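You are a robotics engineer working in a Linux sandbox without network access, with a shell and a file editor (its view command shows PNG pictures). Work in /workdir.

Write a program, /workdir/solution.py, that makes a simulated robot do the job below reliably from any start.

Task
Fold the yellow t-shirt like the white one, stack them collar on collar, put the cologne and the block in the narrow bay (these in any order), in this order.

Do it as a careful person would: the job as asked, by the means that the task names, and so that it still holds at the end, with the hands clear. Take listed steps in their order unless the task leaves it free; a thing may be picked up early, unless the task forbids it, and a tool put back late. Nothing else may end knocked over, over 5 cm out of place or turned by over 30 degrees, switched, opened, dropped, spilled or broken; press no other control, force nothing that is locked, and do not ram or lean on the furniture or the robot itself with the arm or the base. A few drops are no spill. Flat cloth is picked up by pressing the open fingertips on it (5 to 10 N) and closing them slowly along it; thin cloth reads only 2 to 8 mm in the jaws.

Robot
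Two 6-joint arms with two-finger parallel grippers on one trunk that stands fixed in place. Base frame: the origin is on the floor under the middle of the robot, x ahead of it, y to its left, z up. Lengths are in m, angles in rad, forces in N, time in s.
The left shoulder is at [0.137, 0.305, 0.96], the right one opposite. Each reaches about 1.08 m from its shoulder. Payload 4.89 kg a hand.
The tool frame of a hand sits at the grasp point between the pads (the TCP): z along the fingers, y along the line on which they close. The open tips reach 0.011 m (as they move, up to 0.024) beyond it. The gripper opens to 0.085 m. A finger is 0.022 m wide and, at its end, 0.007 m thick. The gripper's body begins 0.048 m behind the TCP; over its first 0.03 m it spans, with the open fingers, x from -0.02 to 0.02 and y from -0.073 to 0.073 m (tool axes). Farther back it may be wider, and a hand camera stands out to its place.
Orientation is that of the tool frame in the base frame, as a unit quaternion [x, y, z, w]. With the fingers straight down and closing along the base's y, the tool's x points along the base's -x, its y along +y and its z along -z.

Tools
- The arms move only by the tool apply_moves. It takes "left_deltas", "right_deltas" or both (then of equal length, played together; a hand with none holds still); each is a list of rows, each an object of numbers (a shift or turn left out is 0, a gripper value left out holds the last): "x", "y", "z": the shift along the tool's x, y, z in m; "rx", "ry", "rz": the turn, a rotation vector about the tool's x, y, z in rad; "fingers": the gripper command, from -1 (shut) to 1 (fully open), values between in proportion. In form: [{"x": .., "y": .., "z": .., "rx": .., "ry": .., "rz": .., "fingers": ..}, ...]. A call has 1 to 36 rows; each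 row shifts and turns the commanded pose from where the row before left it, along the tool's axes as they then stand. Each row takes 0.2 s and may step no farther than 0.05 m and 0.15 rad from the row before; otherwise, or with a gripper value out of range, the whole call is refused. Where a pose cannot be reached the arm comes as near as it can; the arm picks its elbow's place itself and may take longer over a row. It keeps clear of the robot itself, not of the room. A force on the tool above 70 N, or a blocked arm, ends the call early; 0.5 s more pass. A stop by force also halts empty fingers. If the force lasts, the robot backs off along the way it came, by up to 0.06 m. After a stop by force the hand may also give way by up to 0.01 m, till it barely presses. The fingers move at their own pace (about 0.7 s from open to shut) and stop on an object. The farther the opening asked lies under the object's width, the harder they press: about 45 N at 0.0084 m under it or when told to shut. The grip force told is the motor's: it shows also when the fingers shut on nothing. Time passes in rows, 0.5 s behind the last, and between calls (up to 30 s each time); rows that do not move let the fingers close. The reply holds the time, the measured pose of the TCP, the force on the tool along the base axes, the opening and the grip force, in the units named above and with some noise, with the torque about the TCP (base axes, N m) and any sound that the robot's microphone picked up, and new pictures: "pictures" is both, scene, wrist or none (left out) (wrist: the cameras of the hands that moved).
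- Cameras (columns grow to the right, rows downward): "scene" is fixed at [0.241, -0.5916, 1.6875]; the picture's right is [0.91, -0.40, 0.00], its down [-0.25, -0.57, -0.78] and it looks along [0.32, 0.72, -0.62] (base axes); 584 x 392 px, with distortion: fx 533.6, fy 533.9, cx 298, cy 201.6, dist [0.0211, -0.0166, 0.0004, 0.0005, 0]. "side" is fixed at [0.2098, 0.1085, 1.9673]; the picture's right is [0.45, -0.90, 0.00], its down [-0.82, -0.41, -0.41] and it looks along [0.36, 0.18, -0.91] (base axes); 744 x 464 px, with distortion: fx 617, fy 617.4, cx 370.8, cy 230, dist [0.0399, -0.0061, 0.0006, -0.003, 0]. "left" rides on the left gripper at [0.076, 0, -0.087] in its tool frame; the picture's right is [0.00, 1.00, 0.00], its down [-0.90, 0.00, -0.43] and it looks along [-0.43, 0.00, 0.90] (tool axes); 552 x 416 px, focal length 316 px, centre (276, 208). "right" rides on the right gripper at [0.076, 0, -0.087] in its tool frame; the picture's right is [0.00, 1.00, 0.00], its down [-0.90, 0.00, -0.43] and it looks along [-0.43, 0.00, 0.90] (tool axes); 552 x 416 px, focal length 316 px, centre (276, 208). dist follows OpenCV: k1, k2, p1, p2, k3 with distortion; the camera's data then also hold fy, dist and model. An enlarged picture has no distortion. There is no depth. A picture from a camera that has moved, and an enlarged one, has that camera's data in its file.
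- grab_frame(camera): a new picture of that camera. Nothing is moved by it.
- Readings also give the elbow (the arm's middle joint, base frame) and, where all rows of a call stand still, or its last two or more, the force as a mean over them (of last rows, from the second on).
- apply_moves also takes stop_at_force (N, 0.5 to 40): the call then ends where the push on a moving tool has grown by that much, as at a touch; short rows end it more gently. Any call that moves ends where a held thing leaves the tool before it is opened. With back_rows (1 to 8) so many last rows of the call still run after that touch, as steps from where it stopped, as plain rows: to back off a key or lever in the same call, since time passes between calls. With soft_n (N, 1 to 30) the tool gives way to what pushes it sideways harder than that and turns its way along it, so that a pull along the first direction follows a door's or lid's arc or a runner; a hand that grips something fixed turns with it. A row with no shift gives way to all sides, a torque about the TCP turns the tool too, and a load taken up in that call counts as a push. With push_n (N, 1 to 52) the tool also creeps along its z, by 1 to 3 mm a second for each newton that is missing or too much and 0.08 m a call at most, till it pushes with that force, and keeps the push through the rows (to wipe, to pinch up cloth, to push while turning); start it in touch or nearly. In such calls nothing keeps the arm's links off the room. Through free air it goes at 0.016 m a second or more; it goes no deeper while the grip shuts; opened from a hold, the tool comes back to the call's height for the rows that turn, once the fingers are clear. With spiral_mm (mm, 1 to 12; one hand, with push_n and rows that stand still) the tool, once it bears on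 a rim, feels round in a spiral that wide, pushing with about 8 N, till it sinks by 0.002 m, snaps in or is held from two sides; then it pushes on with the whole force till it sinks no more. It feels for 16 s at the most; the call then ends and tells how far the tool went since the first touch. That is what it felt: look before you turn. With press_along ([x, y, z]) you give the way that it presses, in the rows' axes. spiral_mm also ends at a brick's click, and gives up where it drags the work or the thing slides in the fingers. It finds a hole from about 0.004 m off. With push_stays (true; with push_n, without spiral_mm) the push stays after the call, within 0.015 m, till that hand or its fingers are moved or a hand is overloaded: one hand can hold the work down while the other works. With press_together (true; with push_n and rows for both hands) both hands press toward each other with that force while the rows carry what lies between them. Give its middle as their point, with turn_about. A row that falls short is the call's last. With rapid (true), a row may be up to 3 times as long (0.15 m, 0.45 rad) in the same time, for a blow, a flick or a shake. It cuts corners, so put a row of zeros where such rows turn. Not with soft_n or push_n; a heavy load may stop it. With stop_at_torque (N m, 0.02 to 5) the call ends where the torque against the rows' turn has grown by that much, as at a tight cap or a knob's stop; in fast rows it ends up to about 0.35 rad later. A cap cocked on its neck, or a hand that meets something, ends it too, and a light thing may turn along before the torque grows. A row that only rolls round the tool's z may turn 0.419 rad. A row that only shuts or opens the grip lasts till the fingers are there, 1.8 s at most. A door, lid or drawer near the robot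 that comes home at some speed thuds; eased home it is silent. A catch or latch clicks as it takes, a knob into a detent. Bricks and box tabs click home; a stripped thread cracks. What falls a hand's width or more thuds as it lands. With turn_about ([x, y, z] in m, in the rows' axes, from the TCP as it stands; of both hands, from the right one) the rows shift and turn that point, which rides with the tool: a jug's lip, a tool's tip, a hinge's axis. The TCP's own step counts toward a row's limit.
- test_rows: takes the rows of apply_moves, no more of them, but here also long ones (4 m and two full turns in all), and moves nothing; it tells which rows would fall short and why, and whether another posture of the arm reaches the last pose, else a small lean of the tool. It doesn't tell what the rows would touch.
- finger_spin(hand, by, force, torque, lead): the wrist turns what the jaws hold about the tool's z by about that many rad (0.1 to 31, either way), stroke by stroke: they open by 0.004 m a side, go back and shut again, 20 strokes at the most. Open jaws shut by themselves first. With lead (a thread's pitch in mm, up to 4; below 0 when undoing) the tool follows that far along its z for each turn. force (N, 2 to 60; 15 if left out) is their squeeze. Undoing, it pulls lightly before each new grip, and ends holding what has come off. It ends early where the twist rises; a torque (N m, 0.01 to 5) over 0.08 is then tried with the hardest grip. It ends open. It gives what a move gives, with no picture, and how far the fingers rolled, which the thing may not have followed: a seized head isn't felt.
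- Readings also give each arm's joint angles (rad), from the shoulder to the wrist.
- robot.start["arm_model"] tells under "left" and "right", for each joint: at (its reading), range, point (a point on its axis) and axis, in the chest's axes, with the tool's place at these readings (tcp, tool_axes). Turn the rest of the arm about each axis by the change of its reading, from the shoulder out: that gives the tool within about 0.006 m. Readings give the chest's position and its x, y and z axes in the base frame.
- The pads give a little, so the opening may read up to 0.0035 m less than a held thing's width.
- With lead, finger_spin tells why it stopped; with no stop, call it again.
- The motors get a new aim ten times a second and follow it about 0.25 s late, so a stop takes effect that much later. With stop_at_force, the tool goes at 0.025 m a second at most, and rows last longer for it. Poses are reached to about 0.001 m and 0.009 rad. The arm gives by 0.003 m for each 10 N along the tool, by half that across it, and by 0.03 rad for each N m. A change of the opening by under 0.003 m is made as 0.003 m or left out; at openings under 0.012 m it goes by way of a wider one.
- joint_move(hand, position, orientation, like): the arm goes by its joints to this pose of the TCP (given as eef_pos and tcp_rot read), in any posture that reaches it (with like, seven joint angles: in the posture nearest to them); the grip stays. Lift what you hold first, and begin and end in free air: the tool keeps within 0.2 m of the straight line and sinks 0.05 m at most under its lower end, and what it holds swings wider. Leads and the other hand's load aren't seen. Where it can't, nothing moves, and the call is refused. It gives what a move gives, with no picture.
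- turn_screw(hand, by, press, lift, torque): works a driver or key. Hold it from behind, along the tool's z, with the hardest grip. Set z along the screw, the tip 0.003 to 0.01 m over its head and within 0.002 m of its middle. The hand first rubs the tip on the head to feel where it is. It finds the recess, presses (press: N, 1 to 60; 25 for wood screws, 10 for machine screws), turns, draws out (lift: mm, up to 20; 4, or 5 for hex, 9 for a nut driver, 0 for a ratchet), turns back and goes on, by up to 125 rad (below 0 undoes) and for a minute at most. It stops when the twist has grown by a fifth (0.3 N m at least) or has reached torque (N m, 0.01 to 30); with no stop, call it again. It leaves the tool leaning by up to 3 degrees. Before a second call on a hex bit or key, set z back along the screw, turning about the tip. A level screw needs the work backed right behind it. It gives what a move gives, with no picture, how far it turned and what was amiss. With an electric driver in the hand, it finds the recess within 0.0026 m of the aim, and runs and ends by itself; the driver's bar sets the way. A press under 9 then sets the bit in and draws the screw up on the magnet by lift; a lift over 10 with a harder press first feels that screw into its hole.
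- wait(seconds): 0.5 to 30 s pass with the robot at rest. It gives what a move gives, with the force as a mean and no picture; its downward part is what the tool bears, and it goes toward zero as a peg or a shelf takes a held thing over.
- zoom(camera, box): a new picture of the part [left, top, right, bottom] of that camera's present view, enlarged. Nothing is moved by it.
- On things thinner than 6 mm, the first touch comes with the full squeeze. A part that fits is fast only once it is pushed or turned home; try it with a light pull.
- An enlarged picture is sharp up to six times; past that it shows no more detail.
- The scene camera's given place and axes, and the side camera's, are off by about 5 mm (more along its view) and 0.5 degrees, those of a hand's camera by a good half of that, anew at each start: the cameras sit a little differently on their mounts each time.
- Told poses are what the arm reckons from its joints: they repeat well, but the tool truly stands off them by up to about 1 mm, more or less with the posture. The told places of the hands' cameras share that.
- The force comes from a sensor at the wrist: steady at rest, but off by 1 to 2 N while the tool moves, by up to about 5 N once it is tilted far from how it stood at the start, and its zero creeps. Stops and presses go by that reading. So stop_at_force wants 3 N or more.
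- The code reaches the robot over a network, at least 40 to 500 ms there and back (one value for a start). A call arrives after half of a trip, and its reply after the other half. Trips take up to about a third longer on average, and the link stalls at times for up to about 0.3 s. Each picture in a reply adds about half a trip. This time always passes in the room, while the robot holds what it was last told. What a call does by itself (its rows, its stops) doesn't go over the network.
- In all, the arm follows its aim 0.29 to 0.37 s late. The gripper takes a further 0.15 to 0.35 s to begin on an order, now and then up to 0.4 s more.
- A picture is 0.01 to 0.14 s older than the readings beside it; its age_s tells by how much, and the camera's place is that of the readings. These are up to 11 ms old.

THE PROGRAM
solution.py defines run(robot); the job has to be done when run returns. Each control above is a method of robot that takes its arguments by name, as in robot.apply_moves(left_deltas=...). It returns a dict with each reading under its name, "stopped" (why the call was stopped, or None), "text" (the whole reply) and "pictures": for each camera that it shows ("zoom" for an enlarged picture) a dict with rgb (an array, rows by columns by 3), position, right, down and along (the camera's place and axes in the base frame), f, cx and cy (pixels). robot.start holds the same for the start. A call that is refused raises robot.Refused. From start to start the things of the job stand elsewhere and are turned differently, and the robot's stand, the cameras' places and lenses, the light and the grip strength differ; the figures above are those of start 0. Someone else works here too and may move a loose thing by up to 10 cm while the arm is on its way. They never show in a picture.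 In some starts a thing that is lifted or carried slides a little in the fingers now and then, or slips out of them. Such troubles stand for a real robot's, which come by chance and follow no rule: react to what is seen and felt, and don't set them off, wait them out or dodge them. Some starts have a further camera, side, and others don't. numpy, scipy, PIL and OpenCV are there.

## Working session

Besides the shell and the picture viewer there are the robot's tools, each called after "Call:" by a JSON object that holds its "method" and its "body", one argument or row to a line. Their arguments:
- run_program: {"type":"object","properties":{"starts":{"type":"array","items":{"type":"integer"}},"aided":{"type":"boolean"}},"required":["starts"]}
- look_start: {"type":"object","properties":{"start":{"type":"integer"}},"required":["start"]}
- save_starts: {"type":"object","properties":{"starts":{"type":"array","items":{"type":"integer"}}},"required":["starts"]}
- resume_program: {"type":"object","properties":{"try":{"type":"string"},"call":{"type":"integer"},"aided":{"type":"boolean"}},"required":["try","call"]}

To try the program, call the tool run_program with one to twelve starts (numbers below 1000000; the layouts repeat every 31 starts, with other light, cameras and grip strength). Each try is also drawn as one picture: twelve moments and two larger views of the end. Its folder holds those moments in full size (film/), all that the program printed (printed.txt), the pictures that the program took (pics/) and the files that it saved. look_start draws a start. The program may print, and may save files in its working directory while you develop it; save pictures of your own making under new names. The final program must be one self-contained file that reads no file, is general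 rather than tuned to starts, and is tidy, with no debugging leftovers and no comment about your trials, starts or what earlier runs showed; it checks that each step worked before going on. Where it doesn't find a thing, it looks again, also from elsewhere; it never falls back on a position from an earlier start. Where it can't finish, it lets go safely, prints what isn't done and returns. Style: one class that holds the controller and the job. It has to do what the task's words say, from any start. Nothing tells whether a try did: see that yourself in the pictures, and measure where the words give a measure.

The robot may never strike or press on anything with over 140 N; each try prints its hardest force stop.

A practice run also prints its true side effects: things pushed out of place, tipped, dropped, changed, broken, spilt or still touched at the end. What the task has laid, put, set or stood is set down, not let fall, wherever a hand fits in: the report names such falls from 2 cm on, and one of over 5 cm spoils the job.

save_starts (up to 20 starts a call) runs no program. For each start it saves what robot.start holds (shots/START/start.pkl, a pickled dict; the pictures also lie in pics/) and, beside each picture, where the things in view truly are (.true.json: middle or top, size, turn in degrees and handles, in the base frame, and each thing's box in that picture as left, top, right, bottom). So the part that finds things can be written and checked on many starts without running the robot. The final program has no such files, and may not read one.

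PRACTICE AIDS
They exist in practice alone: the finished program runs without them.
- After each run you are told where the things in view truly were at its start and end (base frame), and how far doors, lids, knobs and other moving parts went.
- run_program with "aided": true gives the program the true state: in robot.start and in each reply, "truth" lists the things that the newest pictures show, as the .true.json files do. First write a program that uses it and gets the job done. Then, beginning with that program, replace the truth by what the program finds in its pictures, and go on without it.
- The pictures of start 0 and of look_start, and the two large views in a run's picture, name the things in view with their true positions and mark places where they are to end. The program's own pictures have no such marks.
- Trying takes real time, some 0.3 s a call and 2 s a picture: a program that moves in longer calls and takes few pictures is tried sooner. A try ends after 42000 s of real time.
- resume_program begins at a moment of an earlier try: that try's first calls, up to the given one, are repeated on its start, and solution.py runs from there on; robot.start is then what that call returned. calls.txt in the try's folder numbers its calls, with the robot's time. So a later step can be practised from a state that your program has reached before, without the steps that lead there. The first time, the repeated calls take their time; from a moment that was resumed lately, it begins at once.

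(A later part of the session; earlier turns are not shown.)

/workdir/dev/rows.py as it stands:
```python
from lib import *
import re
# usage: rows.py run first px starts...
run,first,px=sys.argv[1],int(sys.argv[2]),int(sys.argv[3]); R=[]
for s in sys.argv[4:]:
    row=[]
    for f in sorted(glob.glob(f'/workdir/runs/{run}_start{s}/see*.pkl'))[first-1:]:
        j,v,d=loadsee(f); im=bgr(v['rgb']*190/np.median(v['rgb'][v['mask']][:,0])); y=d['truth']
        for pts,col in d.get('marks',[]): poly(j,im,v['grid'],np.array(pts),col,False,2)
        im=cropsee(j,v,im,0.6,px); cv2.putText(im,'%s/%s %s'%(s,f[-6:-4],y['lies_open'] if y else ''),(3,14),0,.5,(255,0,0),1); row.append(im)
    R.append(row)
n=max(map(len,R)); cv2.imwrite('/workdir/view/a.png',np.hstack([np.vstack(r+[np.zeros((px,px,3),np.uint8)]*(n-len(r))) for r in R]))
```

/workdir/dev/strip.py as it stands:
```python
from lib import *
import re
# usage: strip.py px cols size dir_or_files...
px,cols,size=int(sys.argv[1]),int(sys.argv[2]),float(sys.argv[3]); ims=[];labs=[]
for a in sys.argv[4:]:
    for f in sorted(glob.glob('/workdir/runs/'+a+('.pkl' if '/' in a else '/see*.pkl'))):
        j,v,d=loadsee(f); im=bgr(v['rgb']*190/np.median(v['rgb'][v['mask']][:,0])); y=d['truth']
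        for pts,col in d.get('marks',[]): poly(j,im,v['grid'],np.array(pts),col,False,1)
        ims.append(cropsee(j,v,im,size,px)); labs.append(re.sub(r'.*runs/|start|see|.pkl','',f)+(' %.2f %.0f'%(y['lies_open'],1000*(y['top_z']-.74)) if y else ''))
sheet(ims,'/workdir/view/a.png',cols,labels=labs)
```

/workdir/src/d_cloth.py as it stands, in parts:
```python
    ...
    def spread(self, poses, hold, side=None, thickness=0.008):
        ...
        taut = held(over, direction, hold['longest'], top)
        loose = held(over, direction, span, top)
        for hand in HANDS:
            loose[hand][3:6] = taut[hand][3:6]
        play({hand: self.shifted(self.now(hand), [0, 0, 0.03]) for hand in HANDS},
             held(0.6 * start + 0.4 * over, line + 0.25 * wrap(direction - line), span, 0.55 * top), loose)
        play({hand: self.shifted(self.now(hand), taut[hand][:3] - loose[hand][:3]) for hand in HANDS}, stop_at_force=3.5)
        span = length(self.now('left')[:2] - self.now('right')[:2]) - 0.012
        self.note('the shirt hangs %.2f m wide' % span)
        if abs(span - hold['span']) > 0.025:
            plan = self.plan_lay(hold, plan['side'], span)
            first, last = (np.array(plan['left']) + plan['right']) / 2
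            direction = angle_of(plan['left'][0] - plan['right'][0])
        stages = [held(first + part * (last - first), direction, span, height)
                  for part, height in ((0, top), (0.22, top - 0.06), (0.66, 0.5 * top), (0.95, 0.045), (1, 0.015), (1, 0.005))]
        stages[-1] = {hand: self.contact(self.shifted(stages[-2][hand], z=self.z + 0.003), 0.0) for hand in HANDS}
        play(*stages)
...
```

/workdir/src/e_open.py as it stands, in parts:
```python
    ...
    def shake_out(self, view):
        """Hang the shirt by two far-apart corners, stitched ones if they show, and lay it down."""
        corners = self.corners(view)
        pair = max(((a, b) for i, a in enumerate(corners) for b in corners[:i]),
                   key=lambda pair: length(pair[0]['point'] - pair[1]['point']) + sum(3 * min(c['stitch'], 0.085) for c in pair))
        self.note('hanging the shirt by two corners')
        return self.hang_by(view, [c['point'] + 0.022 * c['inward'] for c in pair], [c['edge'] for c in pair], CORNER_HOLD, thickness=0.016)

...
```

Call:
{"method": "run_program", "body": {
  "starts": [0,1,20,5,2,9,12,4,6,16,19,29],
  "aided": true
}}

```text
start 0: the program ran to its end; ended at 263 s after 95 calls; force stops 0; side effects: none; picture: runs/014_start0/film.png
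truly, at the start (base frame, m): yellow t-shirt middle [0.765, 0.331, 0.766], its own corners (two of the hem, then the upper outer ends) [[0.784, 0.334, 0.741], [0.726, 0.368, 0.741], [0.69, 0.389, 0.745], [0.858, 0.299, 0.741]], the middle of its top edge [0.709, 0.432, 0.741], 24% lying open; cologne middle [0.957, 0.074, 0.785], turned 121.0 degrees; narrow bay top [0.488, 0.579, 0.744], turned 61.0 degrees; block middle [0.83, 0.054, 0.76], turned 76.0 degrees; teal gift tray middle [0.555, 0.702, 0.757], turned -29.0 degrees; folded white t-shirt middle [0.573, 0.735, 0.754], turned -29.0 degrees; toy car middle [0.615, -0.629, 0.831], turned -126.0 degrees; box lid middle [0.459, -0.785, 0.897], turned -135.0 degrees; ball of jute twine middle [0.771, -0.474, 0.837], turned -117.0 degrees; gift box middle [0.459, -0.785, 0.848], turned -135.0 degrees
truly, at the end (base frame, m): yellow t-shirt middle [0.784, 0.361, 0.752], its own corners (two of the hem, then the upper outer ends) [[1.013, 0.292, 0.742], [0.805, 0.126, 0.75], [0.69, 0.432, 0.771], [0.782, 0.431, 0.79]], the middle of its top edge [0.692, 0.491, 0.742], 51% lying open; cologne middle [0.75, 0.865, 0.785], turned 172.0 degrees; narrow bay top [0.488, 0.579, 0.744], turned 61.0 degrees; block middle [0.331, 0.685, 0.76], turned 111.0 degrees; toy car middle [0.615, -0.629, 0.831], turned -126.0 degrees; ball of jute twine middle [0.771, -0.474, 0.837], turned -117.0 degrees; gift box middle [0.459, -0.785, 0.848], turned -135.0 degrees

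start 1: the program ran to its end; ended at 243 s after 96 calls; force stops 0; side effects: none; picture: runs/014_start1/film.png
truly, at the start (base frame, m): yellow t-shirt middle [0.727, 0.442, 0.766], its own corners (two of the hem, then the upper outer ends) [[0.744, 0.45, 0.741], [0.68, 0.468, 0.741], [0.639, 0.478, 0.745], [0.826, 0.436, 0.741]], the middle of its top edge [0.647, 0.525, 0.741], 24% lying open; cologne middle [0.762, 0.131, 0.785], turned -74.0 degrees; narrow bay top [0.327, 0.565, 0.744], turned 47.0 degrees; block middle [0.852, 0.305, 0.76], turned 10.0 degrees; toy car middle [0.544, -0.559, 0.831], turned -126.0 degrees; folded white t-shirt middle [0.448, 0.695, 0.754], turned -43.0 degrees; teal gift tray middle [0.423, 0.667, 0.757], turned -43.0 degrees; box lid middle [0.389, -0.714, 0.897], turned -135.0 degrees; ball of jute twine middle [0.7, -0.403, 0.837], turned -117.0 degrees; gift box middle [0.389, -0.714, 0.848], turned -135.0 degrees
truly, at the end (base frame, m): yellow t-shirt middle [0.726, 0.44, 0.75], its own corners (two of the hem, then the upper outer ends) [[0.964, 0.484, 0.742], [0.829, 0.224, 0.75], [0.652, 0.51, 0.759], [0.688, 0.451, 0.767]], the middle of its top edge [0.582, 0.534, 0.742], 57% lying open; cologne middle [0.754, 0.834, 0.785], turned -27.0 degrees; narrow bay top [0.327, 0.565, 0.744], turned 47.0 degrees; block middle [0.614, 0.834, 0.76], turned 37.0 degrees; toy car middle [0.544, -0.559, 0.831], turned -126.0 degrees; box lid middle [0.389, -0.714, 0.897], turned -135.0 degrees; ball of jute twine middle [0.7, -0.403, 0.837], turned -117.0 degrees; gift box middle [0.389, -0.714, 0.848], turned -135.0 degrees

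start 20: the program ran to its end; ended at 257 s after 102 calls; force stops 0; side effects: none; picture: runs/014_start20/film.png
truly, at the start (base frame, m): yellow t-shirt middle [0.654, 0.516, 0.766], its own corners (two of the hem, then the upper outer ends) [[0.67, 0.526, 0.741], [0.604, 0.535, 0.741], [0.562, 0.539, 0.745], [0.752, 0.523, 0.741]], the middle of its top edge [0.562, 0.586, 0.741], 24% lying open; cologne middle [0.767, 0.151, 0.785], turned -81.0 degrees; narrow bay top [0.413, 0.664, 0.744], turned 31.0 degrees; block middle [0.832, 0.315, 0.76], turned 174.0 degrees; teal gift tray middle [0.533, 0.736, 0.757], turned -59.0 degrees; folded white t-shirt middle [0.565, 0.755, 0.754], turned -59.0 degrees
truly, at the end (base frame, m): yellow t-shirt middle [0.752, 0.422, 0.753], its own corners (two of the hem, then the upper outer ends) [[0.954, 0.333, 0.757], [0.76, 0.203, 0.76], [0.715, 0.522, 0.76], [0.736, 0.414, 0.759]], the middle of its top edge [0.663, 0.555, 0.742], 45% lying open; cologne middle [0.739, 0.845, 0.785], turned -31.0 degrees; narrow bay top [0.413, 0.664, 0.744], turned 31.0 degrees; block middle [0.26, 0.725, 0.76], turned -120.0 degrees; toy car middle [0.544, -0.559, 0.831], turned -126.0 degrees; box lid middle [0.389, -0.714, 0.897], turned -135.0 degrees; ball of jute twine middle [0.7, -0.403, 0.837], turned -117.0 degrees; gift box middle [0.389, -0.714, 0.848], turned -135.0 degrees

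start 5: the program ran to its end; ended at 307 s after 126 calls; force stops 0; side effects: none; picture: runs/014_start5/film.png
truly, at the start (base frame, m): yellow t-shirt middle [0.716, 0.385, 0.766], its own corners (two of the hem, then the upper outer ends) [[0.735, 0.386, 0.741], [0.681, 0.426, 0.741], [0.647, 0.451, 0.745], [0.805, 0.343, 0.741]], the middle of its top edge [0.671, 0.491, 0.741], 24% lying open; cologne middle [0.727, 0.227, 0.785], turned 76.0 degrees; narrow bay top [0.447, 0.635, 0.744], turned 59.0 degrees; block middle [0.84, 0.237, 0.76], turned 114.0 degrees; teal gift tray middle [0.518, 0.756, 0.757], turned -31.0 degrees; folded white t-shirt middle [0.537, 0.789, 0.754], turned -31.0 degrees
truly, at the end (base frame, m): yellow t-shirt middle [0.832, 0.33, 0.755], its own corners (two of the hem, then the upper outer ends) [[0.801, 0.274, 0.742], [0.875, 0.105, 0.742], [0.805, 0.323, 0.769], [0.831, 0.395, 0.781]], the middle of its top edge [0.756, 0.44, 0.742], 38% lying open; cologne middle [0.279, 0.721, 0.785], turned 146.0 degrees; narrow bay top [0.447, 0.635, 0.744], turned 59.0 degrees; block middle [0.82, 0.86, 0.76], turned 39.0 degrees; toy car middle [0.615, -0.559, 0.831], turned -126.0 degrees; box lid middle [0.459, -0.714, 0.897], turned -135.0 degrees; gift box middle [0.459, -0.714, 0.848], turned -135.0 degrees; ball of jute twine middle [0.771, -0.403, 0.837], turned -117.0 degrees

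start 2: the program ran to its end; ended at 294 s after 105 calls; force stops 0; side effects: none; picture: runs/014_start2/film.png
truly, at the start (base frame, m): yellow t-shirt middle [0.8, -0.295, 0.766], its own corners (two of the hem, then the upper outer ends) [[0.816, -0.284, 0.741], [0.749, -0.28, 0.741], [0.707, -0.278, 0.745], [0.898, -0.281, 0.741]], the middle of its top edge [0.704, -0.231, 0.741], 24% lying open; cologne middle [0.903, -0.535, 0.785], turned -105.0 degrees; narrow bay top [0.58, -0.099, 0.744], turned 64.0 degrees; block middle [1.014, -0.369, 0.76], turned 32.0 degrees; folded white t-shirt middle [0.659, 0.06, 0.754], turned -26.0 degrees; teal gift tray middle [0.642, 0.026, 0.757], turned -26.0 degrees
truly, at the end (base frame, m): yellow t-shirt middle [0.883, -0.182, 0.754], its own corners (two of the hem, then the upper outer ends) [[0.852, -0.394, 0.749], [0.663, -0.2, 0.751], [0.934, -0.11, 0.754], [0.905, -0.18, 0.781]], the middle of its top edge [0.998, -0.072, 0.742], 44% lying open; cologne middle [0.988, -0.671, 0.785], turned -113.0 degrees; narrow bay top [0.58, -0.099, 0.744], turned 64.0 degrees; block middle [0.688, 0.272, 0.76], turned 44.0 degrees

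start 9: the program ran to its end; ended at 258 s after 106 calls; force stops 0; side effects: none; picture: runs/014_start9/film.png
truly, at the start (base frame, m): yellow t-shirt middle [0.839, -0.382, 0.766], its own corners (two of the hem, then the upper outer ends) [[0.858, -0.378, 0.741], [0.798, -0.347, 0.741], [0.76, -0.329, 0.745], [0.934, -0.408, 0.741]], the middle of its top edge [0.777, -0.285, 0.741], 24% lying open; cologne middle [1.01, -0.535, 0.785], turned -94.0 degrees; narrow bay top [0.462, -0.187, 0.744], turned 52.0 degrees; block middle [0.901, -0.519, 0.76], turned -46.0 degrees; folded white t-shirt middle [0.57, -0.046, 0.754], turned -38.0 degrees; teal gift tray middle [0.547, -0.075, 0.757], turned -38.0 degrees
truly, at the end (base frame, m): yellow t-shirt middle [0.875, -0.248, 0.753], its own corners (two of the hem, then the upper outer ends) [[0.866, -0.489, 0.75], [0.671, -0.314, 0.742], [0.862, -0.203, 0.754], [0.912, -0.283, 0.766]], the middle of its top edge [0.903, -0.125, 0.741], 47% lying open; cologne middle [0.986, -0.689, 0.785], turned -101.0 degrees; narrow bay top [0.462, -0.187, 0.744], turned 52.0 degrees; block middle [0.708, 0.248, 0.76], turned 43.0 degrees

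start 12: the program ran to its end; ended at 217 s after 94 calls; force stops 0; side effects: none; picture: runs/014_start12/film.png
truly, at the start (base frame, m): yellow t-shirt middle [0.754, -0.282, 0.766], its own corners (two of the hem, then the upper outer ends) [[0.768, -0.269, 0.741], [0.701, -0.273, 0.741], [0.659, -0.275, 0.745], [0.849, -0.258, 0.741]], the middle of its top edge [0.652, -0.229, 0.741], 24% lying open; cologne middle [0.812, -0.451, 0.785], turned -12.0 degrees; narrow bay top [0.48, -0.101, 0.744], turned 60.0 degrees; block middle [1.016, -0.53, 0.76], turned 67.0 degrees; folded white t-shirt middle [0.568, 0.054, 0.754], turned -30.0 degrees; teal gift tray middle [0.549, 0.021, 0.757], turned -30.0 degrees
truly, at the end (base frame, m): yellow t-shirt middle [0.78, -0.262, 0.748], its own corners (two of the hem, then the upper outer ends) [[0.699, -0.044, 0.742], [0.971, -0.109, 0.746], [0.751, -0.35, 0.77], [0.681, -0.326, 0.741]], the middle of its top edge [0.795, -0.441, 0.742], 62% lying open; cologne middle [0.64, 0.309, 0.785], turned 39.0 degrees; narrow bay top [0.48, -0.101, 0.744], turned 60.0 degrees; block middle [1.001, -0.615, 0.76], turned 81.0 degrees

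start 4: the program ran to its end; ended at 207 s after 86 calls; force stops 0; side effects: none; picture: runs/014_start4/film.png
truly, at the start (base frame, m): yellow t-shirt middle [0.735, -0.361, 0.766], its own corners (two of the hem, then the upper outer ends) [[0.753, -0.366, 0.741], [0.713, -0.312, 0.741], [0.688, -0.279, 0.745], [0.808, -0.427, 0.741]], the middle of its top edge [0.722, -0.247, 0.741], 24% lying open; cologne middle [0.953, -0.48, 0.785], turned 9.0 degrees; narrow bay top [0.639, 0.096, 0.744], turned -4.0 degrees; block middle [0.678, -0.736, 0.76], turned -150.0 degrees; teal gift tray middle [0.779, 0.087, 0.757], turned -94.0 degrees; folded white t-shirt middle [0.817, 0.085, 0.754], turned -94.0 degrees
truly, at the end (base frame, m): yellow t-shirt middle [0.892, -0.34, 0.751], its own corners (two of the hem, then the upper outer ends) [[0.792, -0.542, 0.744], [0.638, -0.302, 0.746], [0.95, -0.29, 0.773], [0.998, -0.309, 0.794]], the middle of its top edge [1.023, -0.236, 0.742], 56% lying open; cologne middle [0.983, -0.707, 0.785], turned -4.0 degrees; narrow bay top [0.639, 0.096, 0.744], turned -4.0 degrees; block middle [0.678, -0.736, 0.76], turned -150.0 degrees

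start 6: the program ran to its end; ended at 288 s after 112 calls; force stops 0; side effects: none; picture: runs/014_start6/film.png
truly, at the start (base frame, m): yellow t-shirt middle [0.803, -0.299, 0.766], its own corners (two of the hem, then the upper outer ends) [[0.818, -0.31, 0.741], [0.8, -0.246, 0.741], [0.788, -0.206, 0.745], [0.848, -0.387, 0.741]], the middle of its top edge [0.831, -0.188, 0.741], 24% lying open; cologne middle [0.855, -0.52, 0.785], turned -45.0 degrees; narrow bay top [0.653, 0.126, 0.744], turned -1.0 degrees; block middle [0.898, -0.608, 0.76], turned -113.0 degrees; ball of jute twine middle [0.21, -0.88, 0.837], turned -162.0 degrees; teal gift tray middle [0.793, 0.124, 0.757], turned -91.0 degrees; folded white t-shirt middle [0.83, 0.124, 0.754], turned -91.0 degrees
truly, at the end (base frame, m): yellow t-shirt middle [0.868, -0.277, 0.753], its own corners (two of the hem, then the upper outer ends) [[0.751, -0.471, 0.756], [0.652, -0.262, 0.742], [0.901, -0.272, 0.756], [0.933, -0.276, 0.79]], the middle of its top edge [0.93, -0.268, 0.745], 43% lying open; cologne middle [0.833, -0.728, 0.785], turned -52.0 degrees; narrow bay top [0.653, 0.126, 0.744], turned -1.0 degrees; block middle [0.956, -0.709, 0.76], turned 160.0 degrees

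start 16: the program ran to its end; ended at 246 s after 95 calls; force stops 1, the hardest at 80 N; side effects: none; picture: runs/014_start16/film.png
truly, at the start (base frame, m): yellow t-shirt middle [0.813, -0.336, 0.766], its own corners (two of the hem, then the upper outer ends) [[0.831, -0.343, 0.741], [0.797, -0.285, 0.741], [0.775, -0.249, 0.745], [0.879, -0.409, 0.741]], the middle of its top edge [0.813, -0.221, 0.741], 24% lying open; cologne middle [0.781, -0.472, 0.785], turned 14.0 degrees; narrow bay top [0.72, 0.093, 0.744], turned 5.0 degrees; block middle [0.701, -0.556, 0.76], turned -151.0 degrees; teal gift tray middle [0.859, 0.106, 0.757], turned -85.0 degrees; folded white t-shirt middle [0.897, 0.109, 0.754], turned -85.0 degrees
truly, at the end (base frame, m): yellow t-shirt middle [0.731, -0.17, 0.761], its own corners (two of the hem, then the upper outer ends) [[0.823, -0.192, 0.741], [0.594, -0.221, 0.742], [0.663, -0.268, 0.767], [0.906, -0.177, 0.754]], the middle of its top edge [0.74, -0.1, 0.756], 27% lying open; cologne middle [0.885, -0.805, 0.785], turned -61.0 degrees; narrow bay top [0.732, 0.096, 0.744], turned 7.0 degrees; block middle [0.764, -0.784, 0.76], turned 155.0 degrees

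start 19: the program ran to its end; ended at 233 s after 105 calls; force stops 1, the hardest at 90 N; side effects: none; picture: runs/014_start19/film.png
truly, at the start (base frame, m): yellow t-shirt middle [0.865, -0.361, 0.766], its own corners (two of the hem, then the upper outer ends) [[0.88, -0.372, 0.741], [0.862, -0.308, 0.741], [0.85, -0.268, 0.745], [0.91, -0.449, 0.741]], the middle of its top edge [0.894, -0.25, 0.741], 24% lying open; cologne middle [0.962, -0.608, 0.785], turned 130.0 degrees; narrow bay top [0.783, 0.067, 0.744], turned -13.0 degrees; block middle [0.855, -0.606, 0.76], turned -168.0 degrees
truly, at the end (base frame, m): yellow t-shirt middle [0.837, -0.385, 0.756], its own corners (two of the hem, then the upper outer ends) [[0.958, -0.335, 0.741], [0.704, -0.401, 0.749], [0.624, -0.399, 0.762], [1.036, -0.44, 0.755]], the middle of its top edge [0.857, -0.429, 0.762], 31% lying open; cologne middle [0.956, -0.766, 0.785], turned 114.0 degrees; narrow bay top [0.783, 0.067, 0.744], turned -13.0 degrees; block middle [0.815, -0.745, 0.76], turned 157.0 degrees

start 29: the program ran to its end; ended at 292 s after 104 calls; force stops 0; side effects: none; picture: runs/014_start29/film.png
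truly, at the start (base frame, m): yellow t-shirt middle [0.829, -0.274, 0.766], its own corners (two of the hem, then the upper outer ends) [[0.848, -0.273, 0.741], [0.794, -0.234, 0.741], [0.759, -0.21, 0.745], [0.919, -0.314, 0.741]], the middle of its top edge [0.782, -0.169, 0.741], 24% lying open; cologne middle [0.85, -0.479, 0.785], turned 0.0 degrees; narrow bay top [0.728, 0.027, 0.744], turned 11.0 degrees; block middle [0.706, -0.453, 0.76], turned -156.0 degrees
truly, at the end (base frame, m): yellow t-shirt middle [0.916, -0.375, 0.752], its own corners (two of the hem, then the upper outer ends) [[0.844, -0.589, 0.742], [0.673, -0.353, 0.752], [1.0, -0.325, 0.77], [0.964, -0.363, 0.78]], the middle of its top edge [1.039, -0.294, 0.742], 54% lying open; cologne middle [0.697, -0.824, 0.785], turned -30.0 degrees; narrow bay top [0.728, 0.027, 0.744], turned 11.0 degrees; block middle [0.856, -0.804, 0.76], turned 150.0 degrees
```

```bash
cd /workdir/dev; python3 rows.py 014 3 235 0 1 20 5 2 9; for s in 0 1 20 5 2 9; do echo "== $s"; grep -v -e parking -e 'table is' -e see0 -e see1 ../runs/014_start$s/log.txt | cut -c11-130 | tr '\n' ';' | sed 's/  */ /g; s/hanging the shirt by//g; s/the shirt hangs//g'; echo; done
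```

```text
== 0
  two corners; pinch l z5 t0.0 w4 F2 r z5 t0.2 w4 F3;  0.37 m wide; score 0.29 up 0;  its shoulders; pinch l z5 t0.0 w4 F3 r z7 t0.4 w2 F2;  0.26 m wide; score 0.43 up 0; stretching the sleeves; pinch l z4 t0.0 w4 F2 r z3 t0.0 w4 F3; the sleeves span 0.41 m; variant 0; sleeve [0.285 0.2 ]; pinch l z5 t0.4 w3 F3; turned left: jaws 90 lean 0.40 -> -0.90; variant 2; sleeve [ 0.27 -0.184]; pinch l z7 t0.4 w4 F3; turned left: jaws 90 lean 0.40 -> -0.81;
== 1
  two corners; pinch l z5 t0.0 w9 F2 r z8 t0.5 w4 F4;  0.38 m wide; score 0.34 up 0;  its shoulders; pinch l z4 t0.0 w4 F3 r z8 t0.4 w2 F2;  0.30 m wide; score 0.50 up 0; stretching the sleeves; pinch l z5 t0.0 w4 F2 r z3 t0.0 w3 F2; the sleeves span 0.49 m; variant 1; sleeve [0.291 0.203]; pinch l z3 t0.0 w4 F3; turned left: jaws 0 lean -0.00 -> -0.90; variant 3; sleeve [ 0.264 -0.203]; pinch l z5 t0.0 w4 F2; turned left: jaws 0 lean -0.00 -> -0.90;
== 20
  two corners; pinch l z5 t0.0 w4 F2 r z8 t0.6 w4 F4;  0.39 m wide; score 0.39 up 0;  its shoulders; pinch l z4 t0.0 w3 F2 r z3 t0.1 w3 F3;  0.34 m wide; score 0.44 up 0; stretching the sleeves; pinch l z2 t0.0 w4 F1 r z4 t0.3 w4 F2; the sleeves span 0.48 m; variant 2; sleeve [0.281 0.209]; pinch l z5 t0.4 w6 F3; turned left: jaws 90 lean 0.40 -> -0.91; variant 0; sleeve [ 0.251 -0.195]; pinch l z4 t0.2 w5 F3; turned left: jaws 90 lean 0.25 -> -0.90;
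== 5
  two corners; pinch l z5 t0.0 w5 F3 r z4 t0.3 w4 F3;  0.38 m wide; score 0.30 up 0;  its shoulders; pinch l z4 t0.0 w4 F2 r z8 t0.6 w2 F2;  0.27 m wide; score 0.16 up 0;  two corners; pulling the shirt within reach of both hands; pinch l z5 t0.0 w6 F4; score 0.16 up 0;  two corners; pinch l z5 t0.0 w7 F3 r z7 t0.2 w4 F2;  0.41 m wide; score 0.33 up 0;  its shoulders; pulling the shirt within reach of both hands; pinch l z2 t0.0 w4 F2; stretching the sleeves; pinch l z5 t0.0 w3 F2 r z2 t0.0 w4 F3; the sleeves span 0.46 m; variant 3; sleeve [0.316 0.198]; pinch l z3 t0.0 w4 F3; turned left: jaws 0 lean 0.00 -> -0.60; variant 1; sleeve [ 0.339 -0.179]; pinch l z6 t0.0 w6 F3; turned left: jaws 0 lean -0.00 -> -0.90;
== 2
  two corners; pinch l z7 t0.6 w4 F-1 r z4 t0.0 w5 F4;  0.39 m wide; score 0.33 up 1;  its shoulders; pinch l z7 t0.7 w3 F-0 r z5 t0.5 w4 F4;  0.39 m wide; score 0.40 up 0;  its shoulders; pinch l z3 t0.0 w4 F2 r z8 t0.4 w3 F4;  0.29 m wide; stretching the sleeves; pinch l z3 t0.0 w5 F2 r z11 t0.5 w3 F2; the sleeves span 0.45 m; variant 0; sleeve [0.284 0.207]; pinch r z6 t0.4 w4 F2; turned right: jaws 90 lean 0.40 -> 0.04; variant 2; sleeve [ 0.265 -0.206]; pinch r z8 t0.5 w5 F2; turned right: jaws 68 lean -0.51 -> -0.81;
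== 9
  two corners; pulling the shirt within reach of both hands; pinch r z2 t0.0 w4 F3;  two corners; pinch l z3 t0.0 w4 F0 r z3 t0.0 w6 F3;  0.27 m wide; score 0.34 up 0;  its shoulders; pinch l z6 t0.3 w4 F2 r z6 t0.1 w4 F3;  0.22 m wide; score 0.42 up 0;  its shoulders; pinch l z7 t0.3 w4 F1 r z8 t0.2 w3 F2;  0.26 m wide; stretching the sleeves; pinch l z5 t0.0 w5 F4 r z8 t0.2 w4 F3; the sleeves span 0.35 m; variant 1; sleeve [0.261 0.182]; pinch r z5 t0.0 w5 F4; turned right: jaws 0 lean 0.00 -> -0.10; variant 3; sleeve [ 0.248 -0.183]; pinch r z8 t0.4 w4 F2; turned right: jaws 7 lean -0.06 -> -0.90;
```

View /workdir/view/a.png

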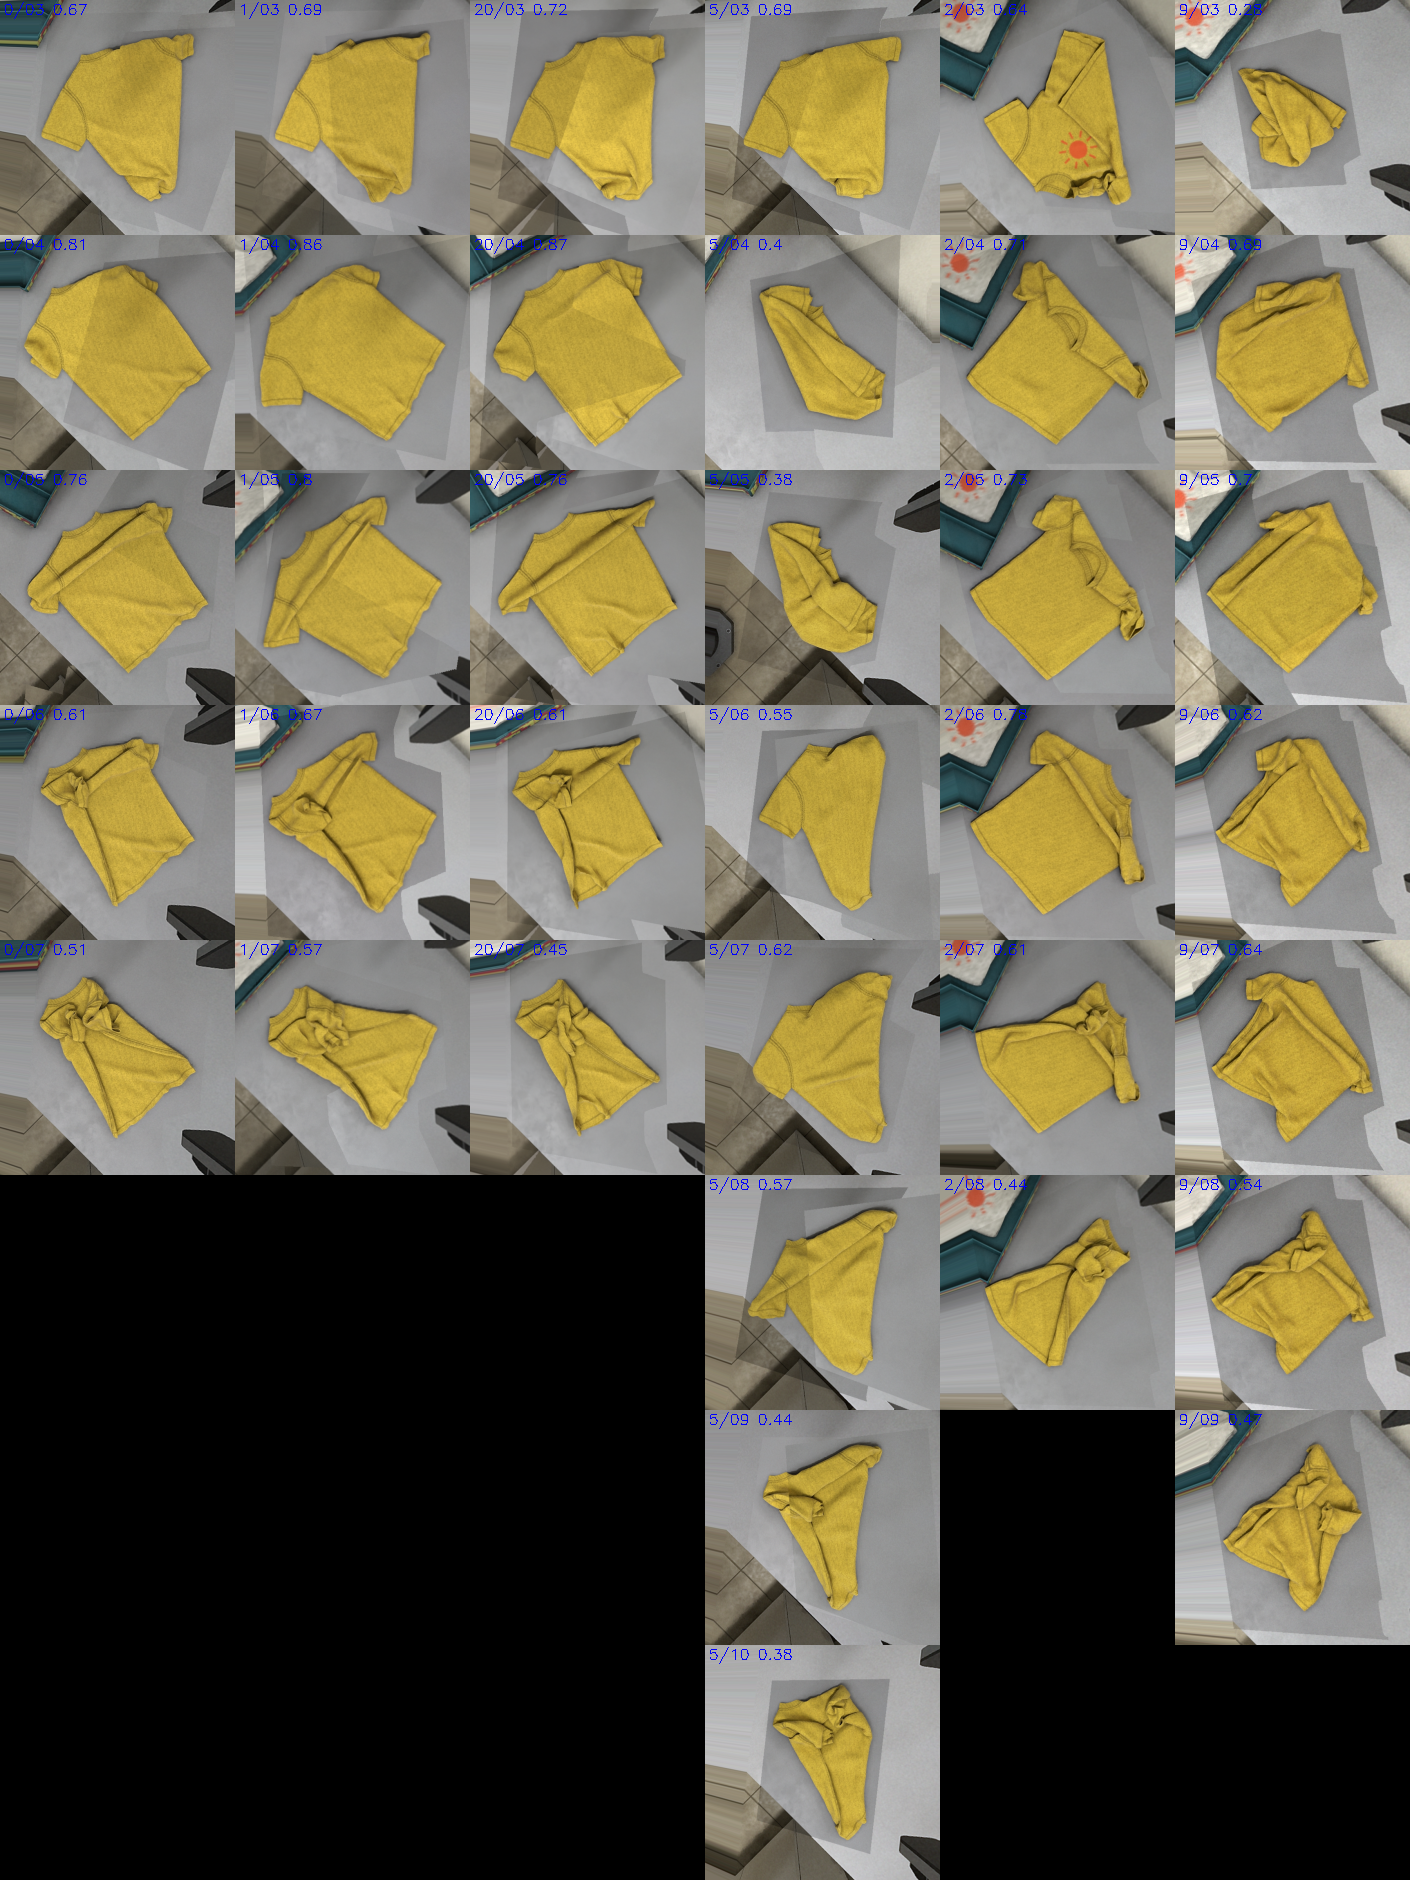

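```bash
cd /workdir/dev; python3 rows.py 014 3 200 12 4 6 16 19 29; python3 -c "
import cv2; a=cv2.imread('/workdir/view/a.png'); cv2.imwrite('/workdir/view/a.png',a[:1200])"; for s in 12 4 6 16 19 29; do echo "== $s"; grep -v -e parking -e 'table is' -e see0 -e see1 -e variant -e 'sleeve \[' -e turned ../runs/014_start$s/log.txt | cut -c11-130 | tr '\n' ';' | sed 's/  */ /g; s/hanging the shirt by//g; s/the shirt hangs//g' | cut -c1-900; echo; tail -1 ../runs/014_start$s/log.txt | cut -c1-12; done
```

```text
== 12
  two corners; pinch l z10 t0.6 w4 F2 r z3 t0.0 w4 F2;  0.37 m wide; score 0.29 up 0;  its shoulders; pinch l z5 t0.0 w4 F3 r z2 t0.0 w3 F3;  0.23 m wide; score 0.40 up 0; stretching the sleeves; pinch l z4 t0.1 w4 F1 r z6 t0.2 w4 F2; the sleeves span 0.42 m; pinch r z3 t0.1 w5 F2; pinch r z5 t0.4 w4 F3;

  217|2278  
== 4
  two corners; pinch l z3 t0.2 w4 F4 r z5 t0.0 w4 F4;  0.38 m wide; score 0.29 up 1;  its shoulders; pinch l z4 t0.4 w3 F5 r z6 t0.0 w2 F2;  0.29 m wide; score 0.36 up 0; stretching the sleeves; pinch l z2 t0.2 w4 F3 r z8 t0.5 w4 F2; the sleeves span 0.49 m; pinch r z4 t0.0 w4 F3; pinch r z5 t0.4 w2 F3;

  206|2462  
== 6
  two corners; pinch l z6 t0.2 w4 F2 r z5 t0.0 w4 F4;  0.38 m wide; score 0.32 up 1;  its shoulders; pinch l z4 t0.1 w4 F2 r z4 t0.0 w3 F2;  0.32 m wide; score 0.38 up 0;  its shoulders; pinch l z12 t0.7 w3 F-1 r z7 t0.3 w4 F2;  0.31 m wide; stretching the sleeves; pinch l z4 t0.2 w4 F2 r z5 t0.6 w4 F2; the sleeves span 0.48 m; pinch r z7 t0.4 w4 F2; pinch r z7 t0.5 w6 F2;

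  287|3361  
== 16
  two corners; pinch l z5 t0.3 w4 F2 r z4 t0.0 w4 F3;  0.39 m wide; score 0.31 up 1;  its shoulders; pinch l z7 t0.5 w3 F1 r z2 t0.0 w3 F4;  0.25 m wide; off by 0.566 left at [ 0.691 -0.098 0.744 0.4 0.015 -0.003 0. ]; off by 0.571 right at [ 0.936 -0.142 0.744 -0.76 0.033 0.018 0. ]; off by 0.083 left at [ 0.622 -0.49 1.264 0.403 1.016 -1.429 0.04 ]; off by 0.075 right at [ 0.868 -0.54 1.235 -0.755 0.104 -0.009 0.04 ]; score 0.13 up 0;  its shoulders; pulling the shirt within reach of both hands; pinch r z10 t0.0 w4 F4; stretching the sleeves; pinch l z8 t0.7 w3 F1 r z23 t0.7 w0 F2; pinch r z9 t0.0 w4 F3; STOP stopped in row 5 (right hand): the force on the tool passed its limit at 80 N (the readings are from after the; pinch r z5 t0.0 w5 F3;

  245|2861  
== 19
  two corners; pinch l z8 t0.5 w4 F2 r z5 t0.0 w3 F3;  0.38 m wide; score 0.32 up 1;  its shoulders; pinch l z12 t0.7 w3 F-0 r z7 t0.0 w4 F2;  0.31 m wide; off by 0.546 left at [ 0.694 -0.122 0.743 0.381 0.015 -0.003 0. ]; off by 0.556 right at [ 1.004 -0.177 0.745 -0.815 0.227 0.065 0. ]; off by 0.083 left at [ 0.628 -0.486 1.263 0.38 1.014 -1.425 0.04 ]; off by 0.075 right at [ 0.937 -0.557 1.237 -0.815 0.347 -0.049 0.04 ]; off by 0.938 left at [0.42 0.42 1.04 0. 0. 0. 0.085]; off by 0.334 right at [ 0.783 -0.26 1.145 0.217 -0.049 -0.011 0.085]; score 0.15 up 1;  its shoulders; pulling the shirt within reach of both hands; pinch r z10 t0.0 w4 F2; stretching the sleeves; pinch l z11 t0.6 w3 F-1 r z7 t0.4 w5 F1; the sleeves span 0.45 m; pinch r z6 t0.4 w5 F3; STOP stopped in row 4 (right hand): the force on the tool passed its limit at 90 N (the readings are from after the; pinch r z7 t0

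  233|2846  
== 29
  two corners; pinch l z5 t0.3 w4 F2 r z5 t0.0 w4 F3;  0.37 m wide; score 0.28 up 1;  its shoulders; STOP stopped in row 3 (left hand): the held thing left the tool; the commanded pose is now the measured one; pinch l z11 t0.5 w1 F1 r z6 t0.2 w4 F2;  0.38 m wide; score 0.36 up 0;  its shoulders; pinch l z9 t0.6 w4 F0 r z11 t0.6 w5 F5;  0.35 m wide; stretching the sleeves; pinch l z4 t0.2 w4 F3 r z10 t0.4 w5 F4; the sleeves span 0.46 m; pinch r z4 t0.0 w3 F3; pinch r z9 t0.5 w5 F5;

  290|3391  
```

View /workdir/view/a.png

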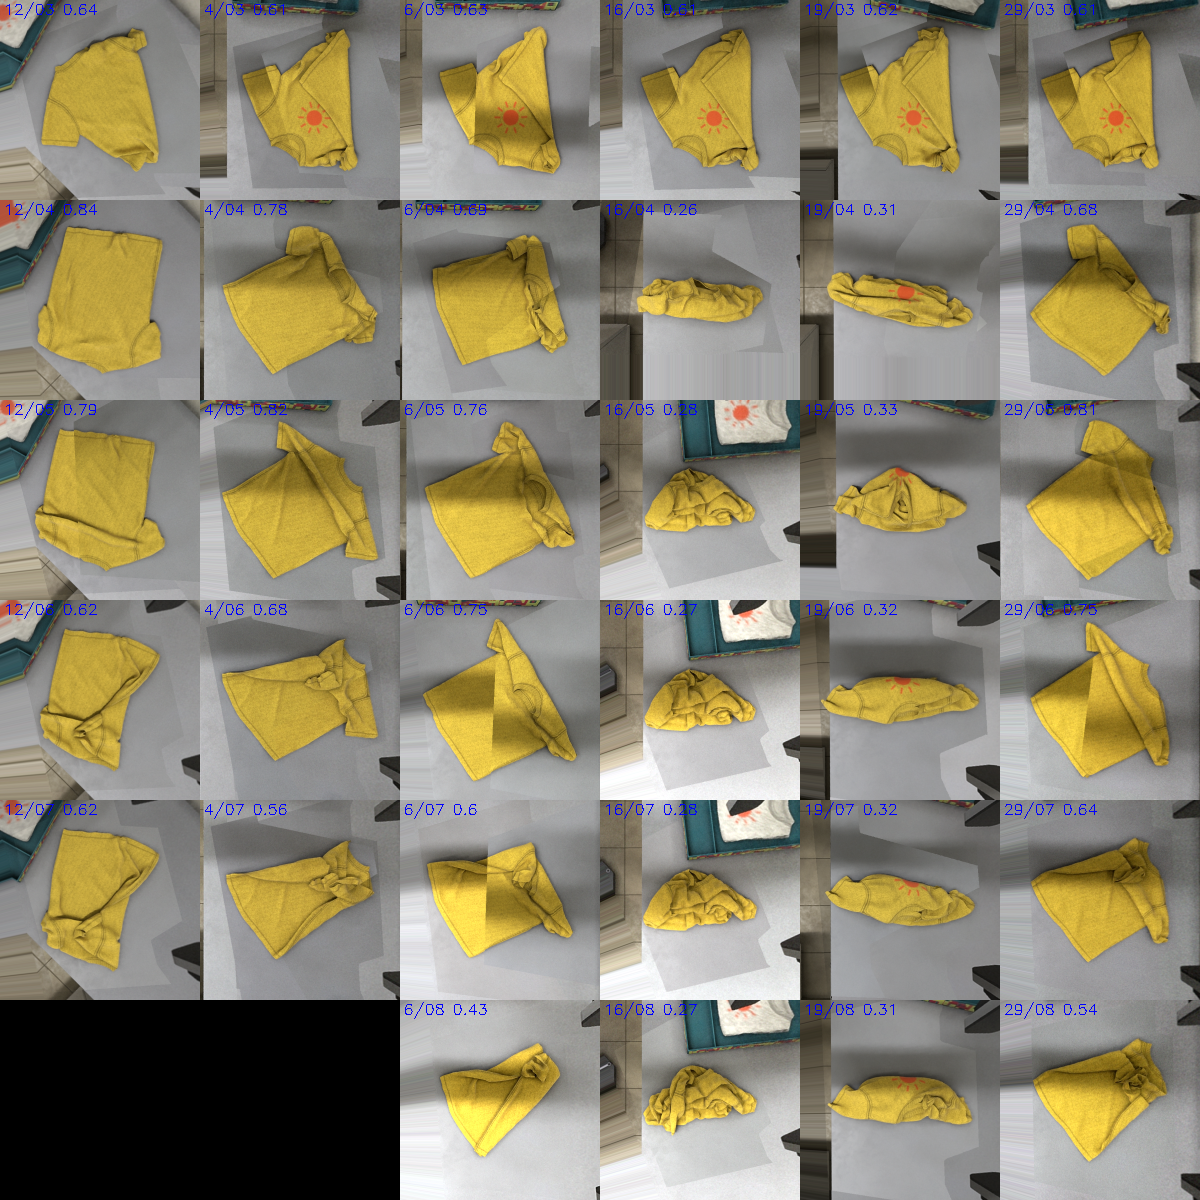

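```bash
cd /workdir/dev; python3 strip.py 480 3 0.5 014_start1/see04 014_start20/see04 014_start0/see04 014_start1/see07 014_start20/see07 014_start0/see07; grep -n -B1 -A3 "0.25 m wide" ../runs/014_start16/log.txt | cut -c1-200; grep STOP ../runs/014_start16/log.txt ../runs/014_start19/log.txt -B3 | cut -c1-200
```

```text
12-  135|1329   pinch l z7 t0.5 w3 F1 r z2 t0.0 w3 F4
13:  141|1419 the shirt hangs 0.25 m wide
14-  145|1485   off by 0.566 left at [ 0.691 -0.098  0.744  0.4    0.015 -0.003  0.   ]
15-  145|1485   off by 0.571 right at [ 0.936 -0.142  0.744 -0.76   0.033  0.018  0.   ]
16-  147|1507   off by 0.083 left at [ 0.622 -0.49   1.264  0.403  1.016 -1.429  0.04 ]
../runs/014_start16/log.txt-  206|2099 variant 1
../runs/014_start16/log.txt-  206|2099 sleeve [0.084 0.052]
../runs/014_start16/log.txt-  215|2182   pinch r z9 t0.0 w4 F3
../runs/014_start16/log.txt:  215|2225 STOP stopped in row 5 (right hand): the force on the tool passed its limit at 80 N (the readings are from after the
--
../runs/014_start19/log.txt-  195|2169 variant 2
../runs/014_start19/log.txt-  195|2169 sleeve [ 0.299 -0.013]
../runs/014_start19/log.txt-  204|2301   pinch r z6 t0.4 w5 F3
../runs/014_start19/log.txt:  204|2386 STOP stopped in row 4 (right hand): the force on the tool passed its limit at 90 N (the readings are from after the
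```

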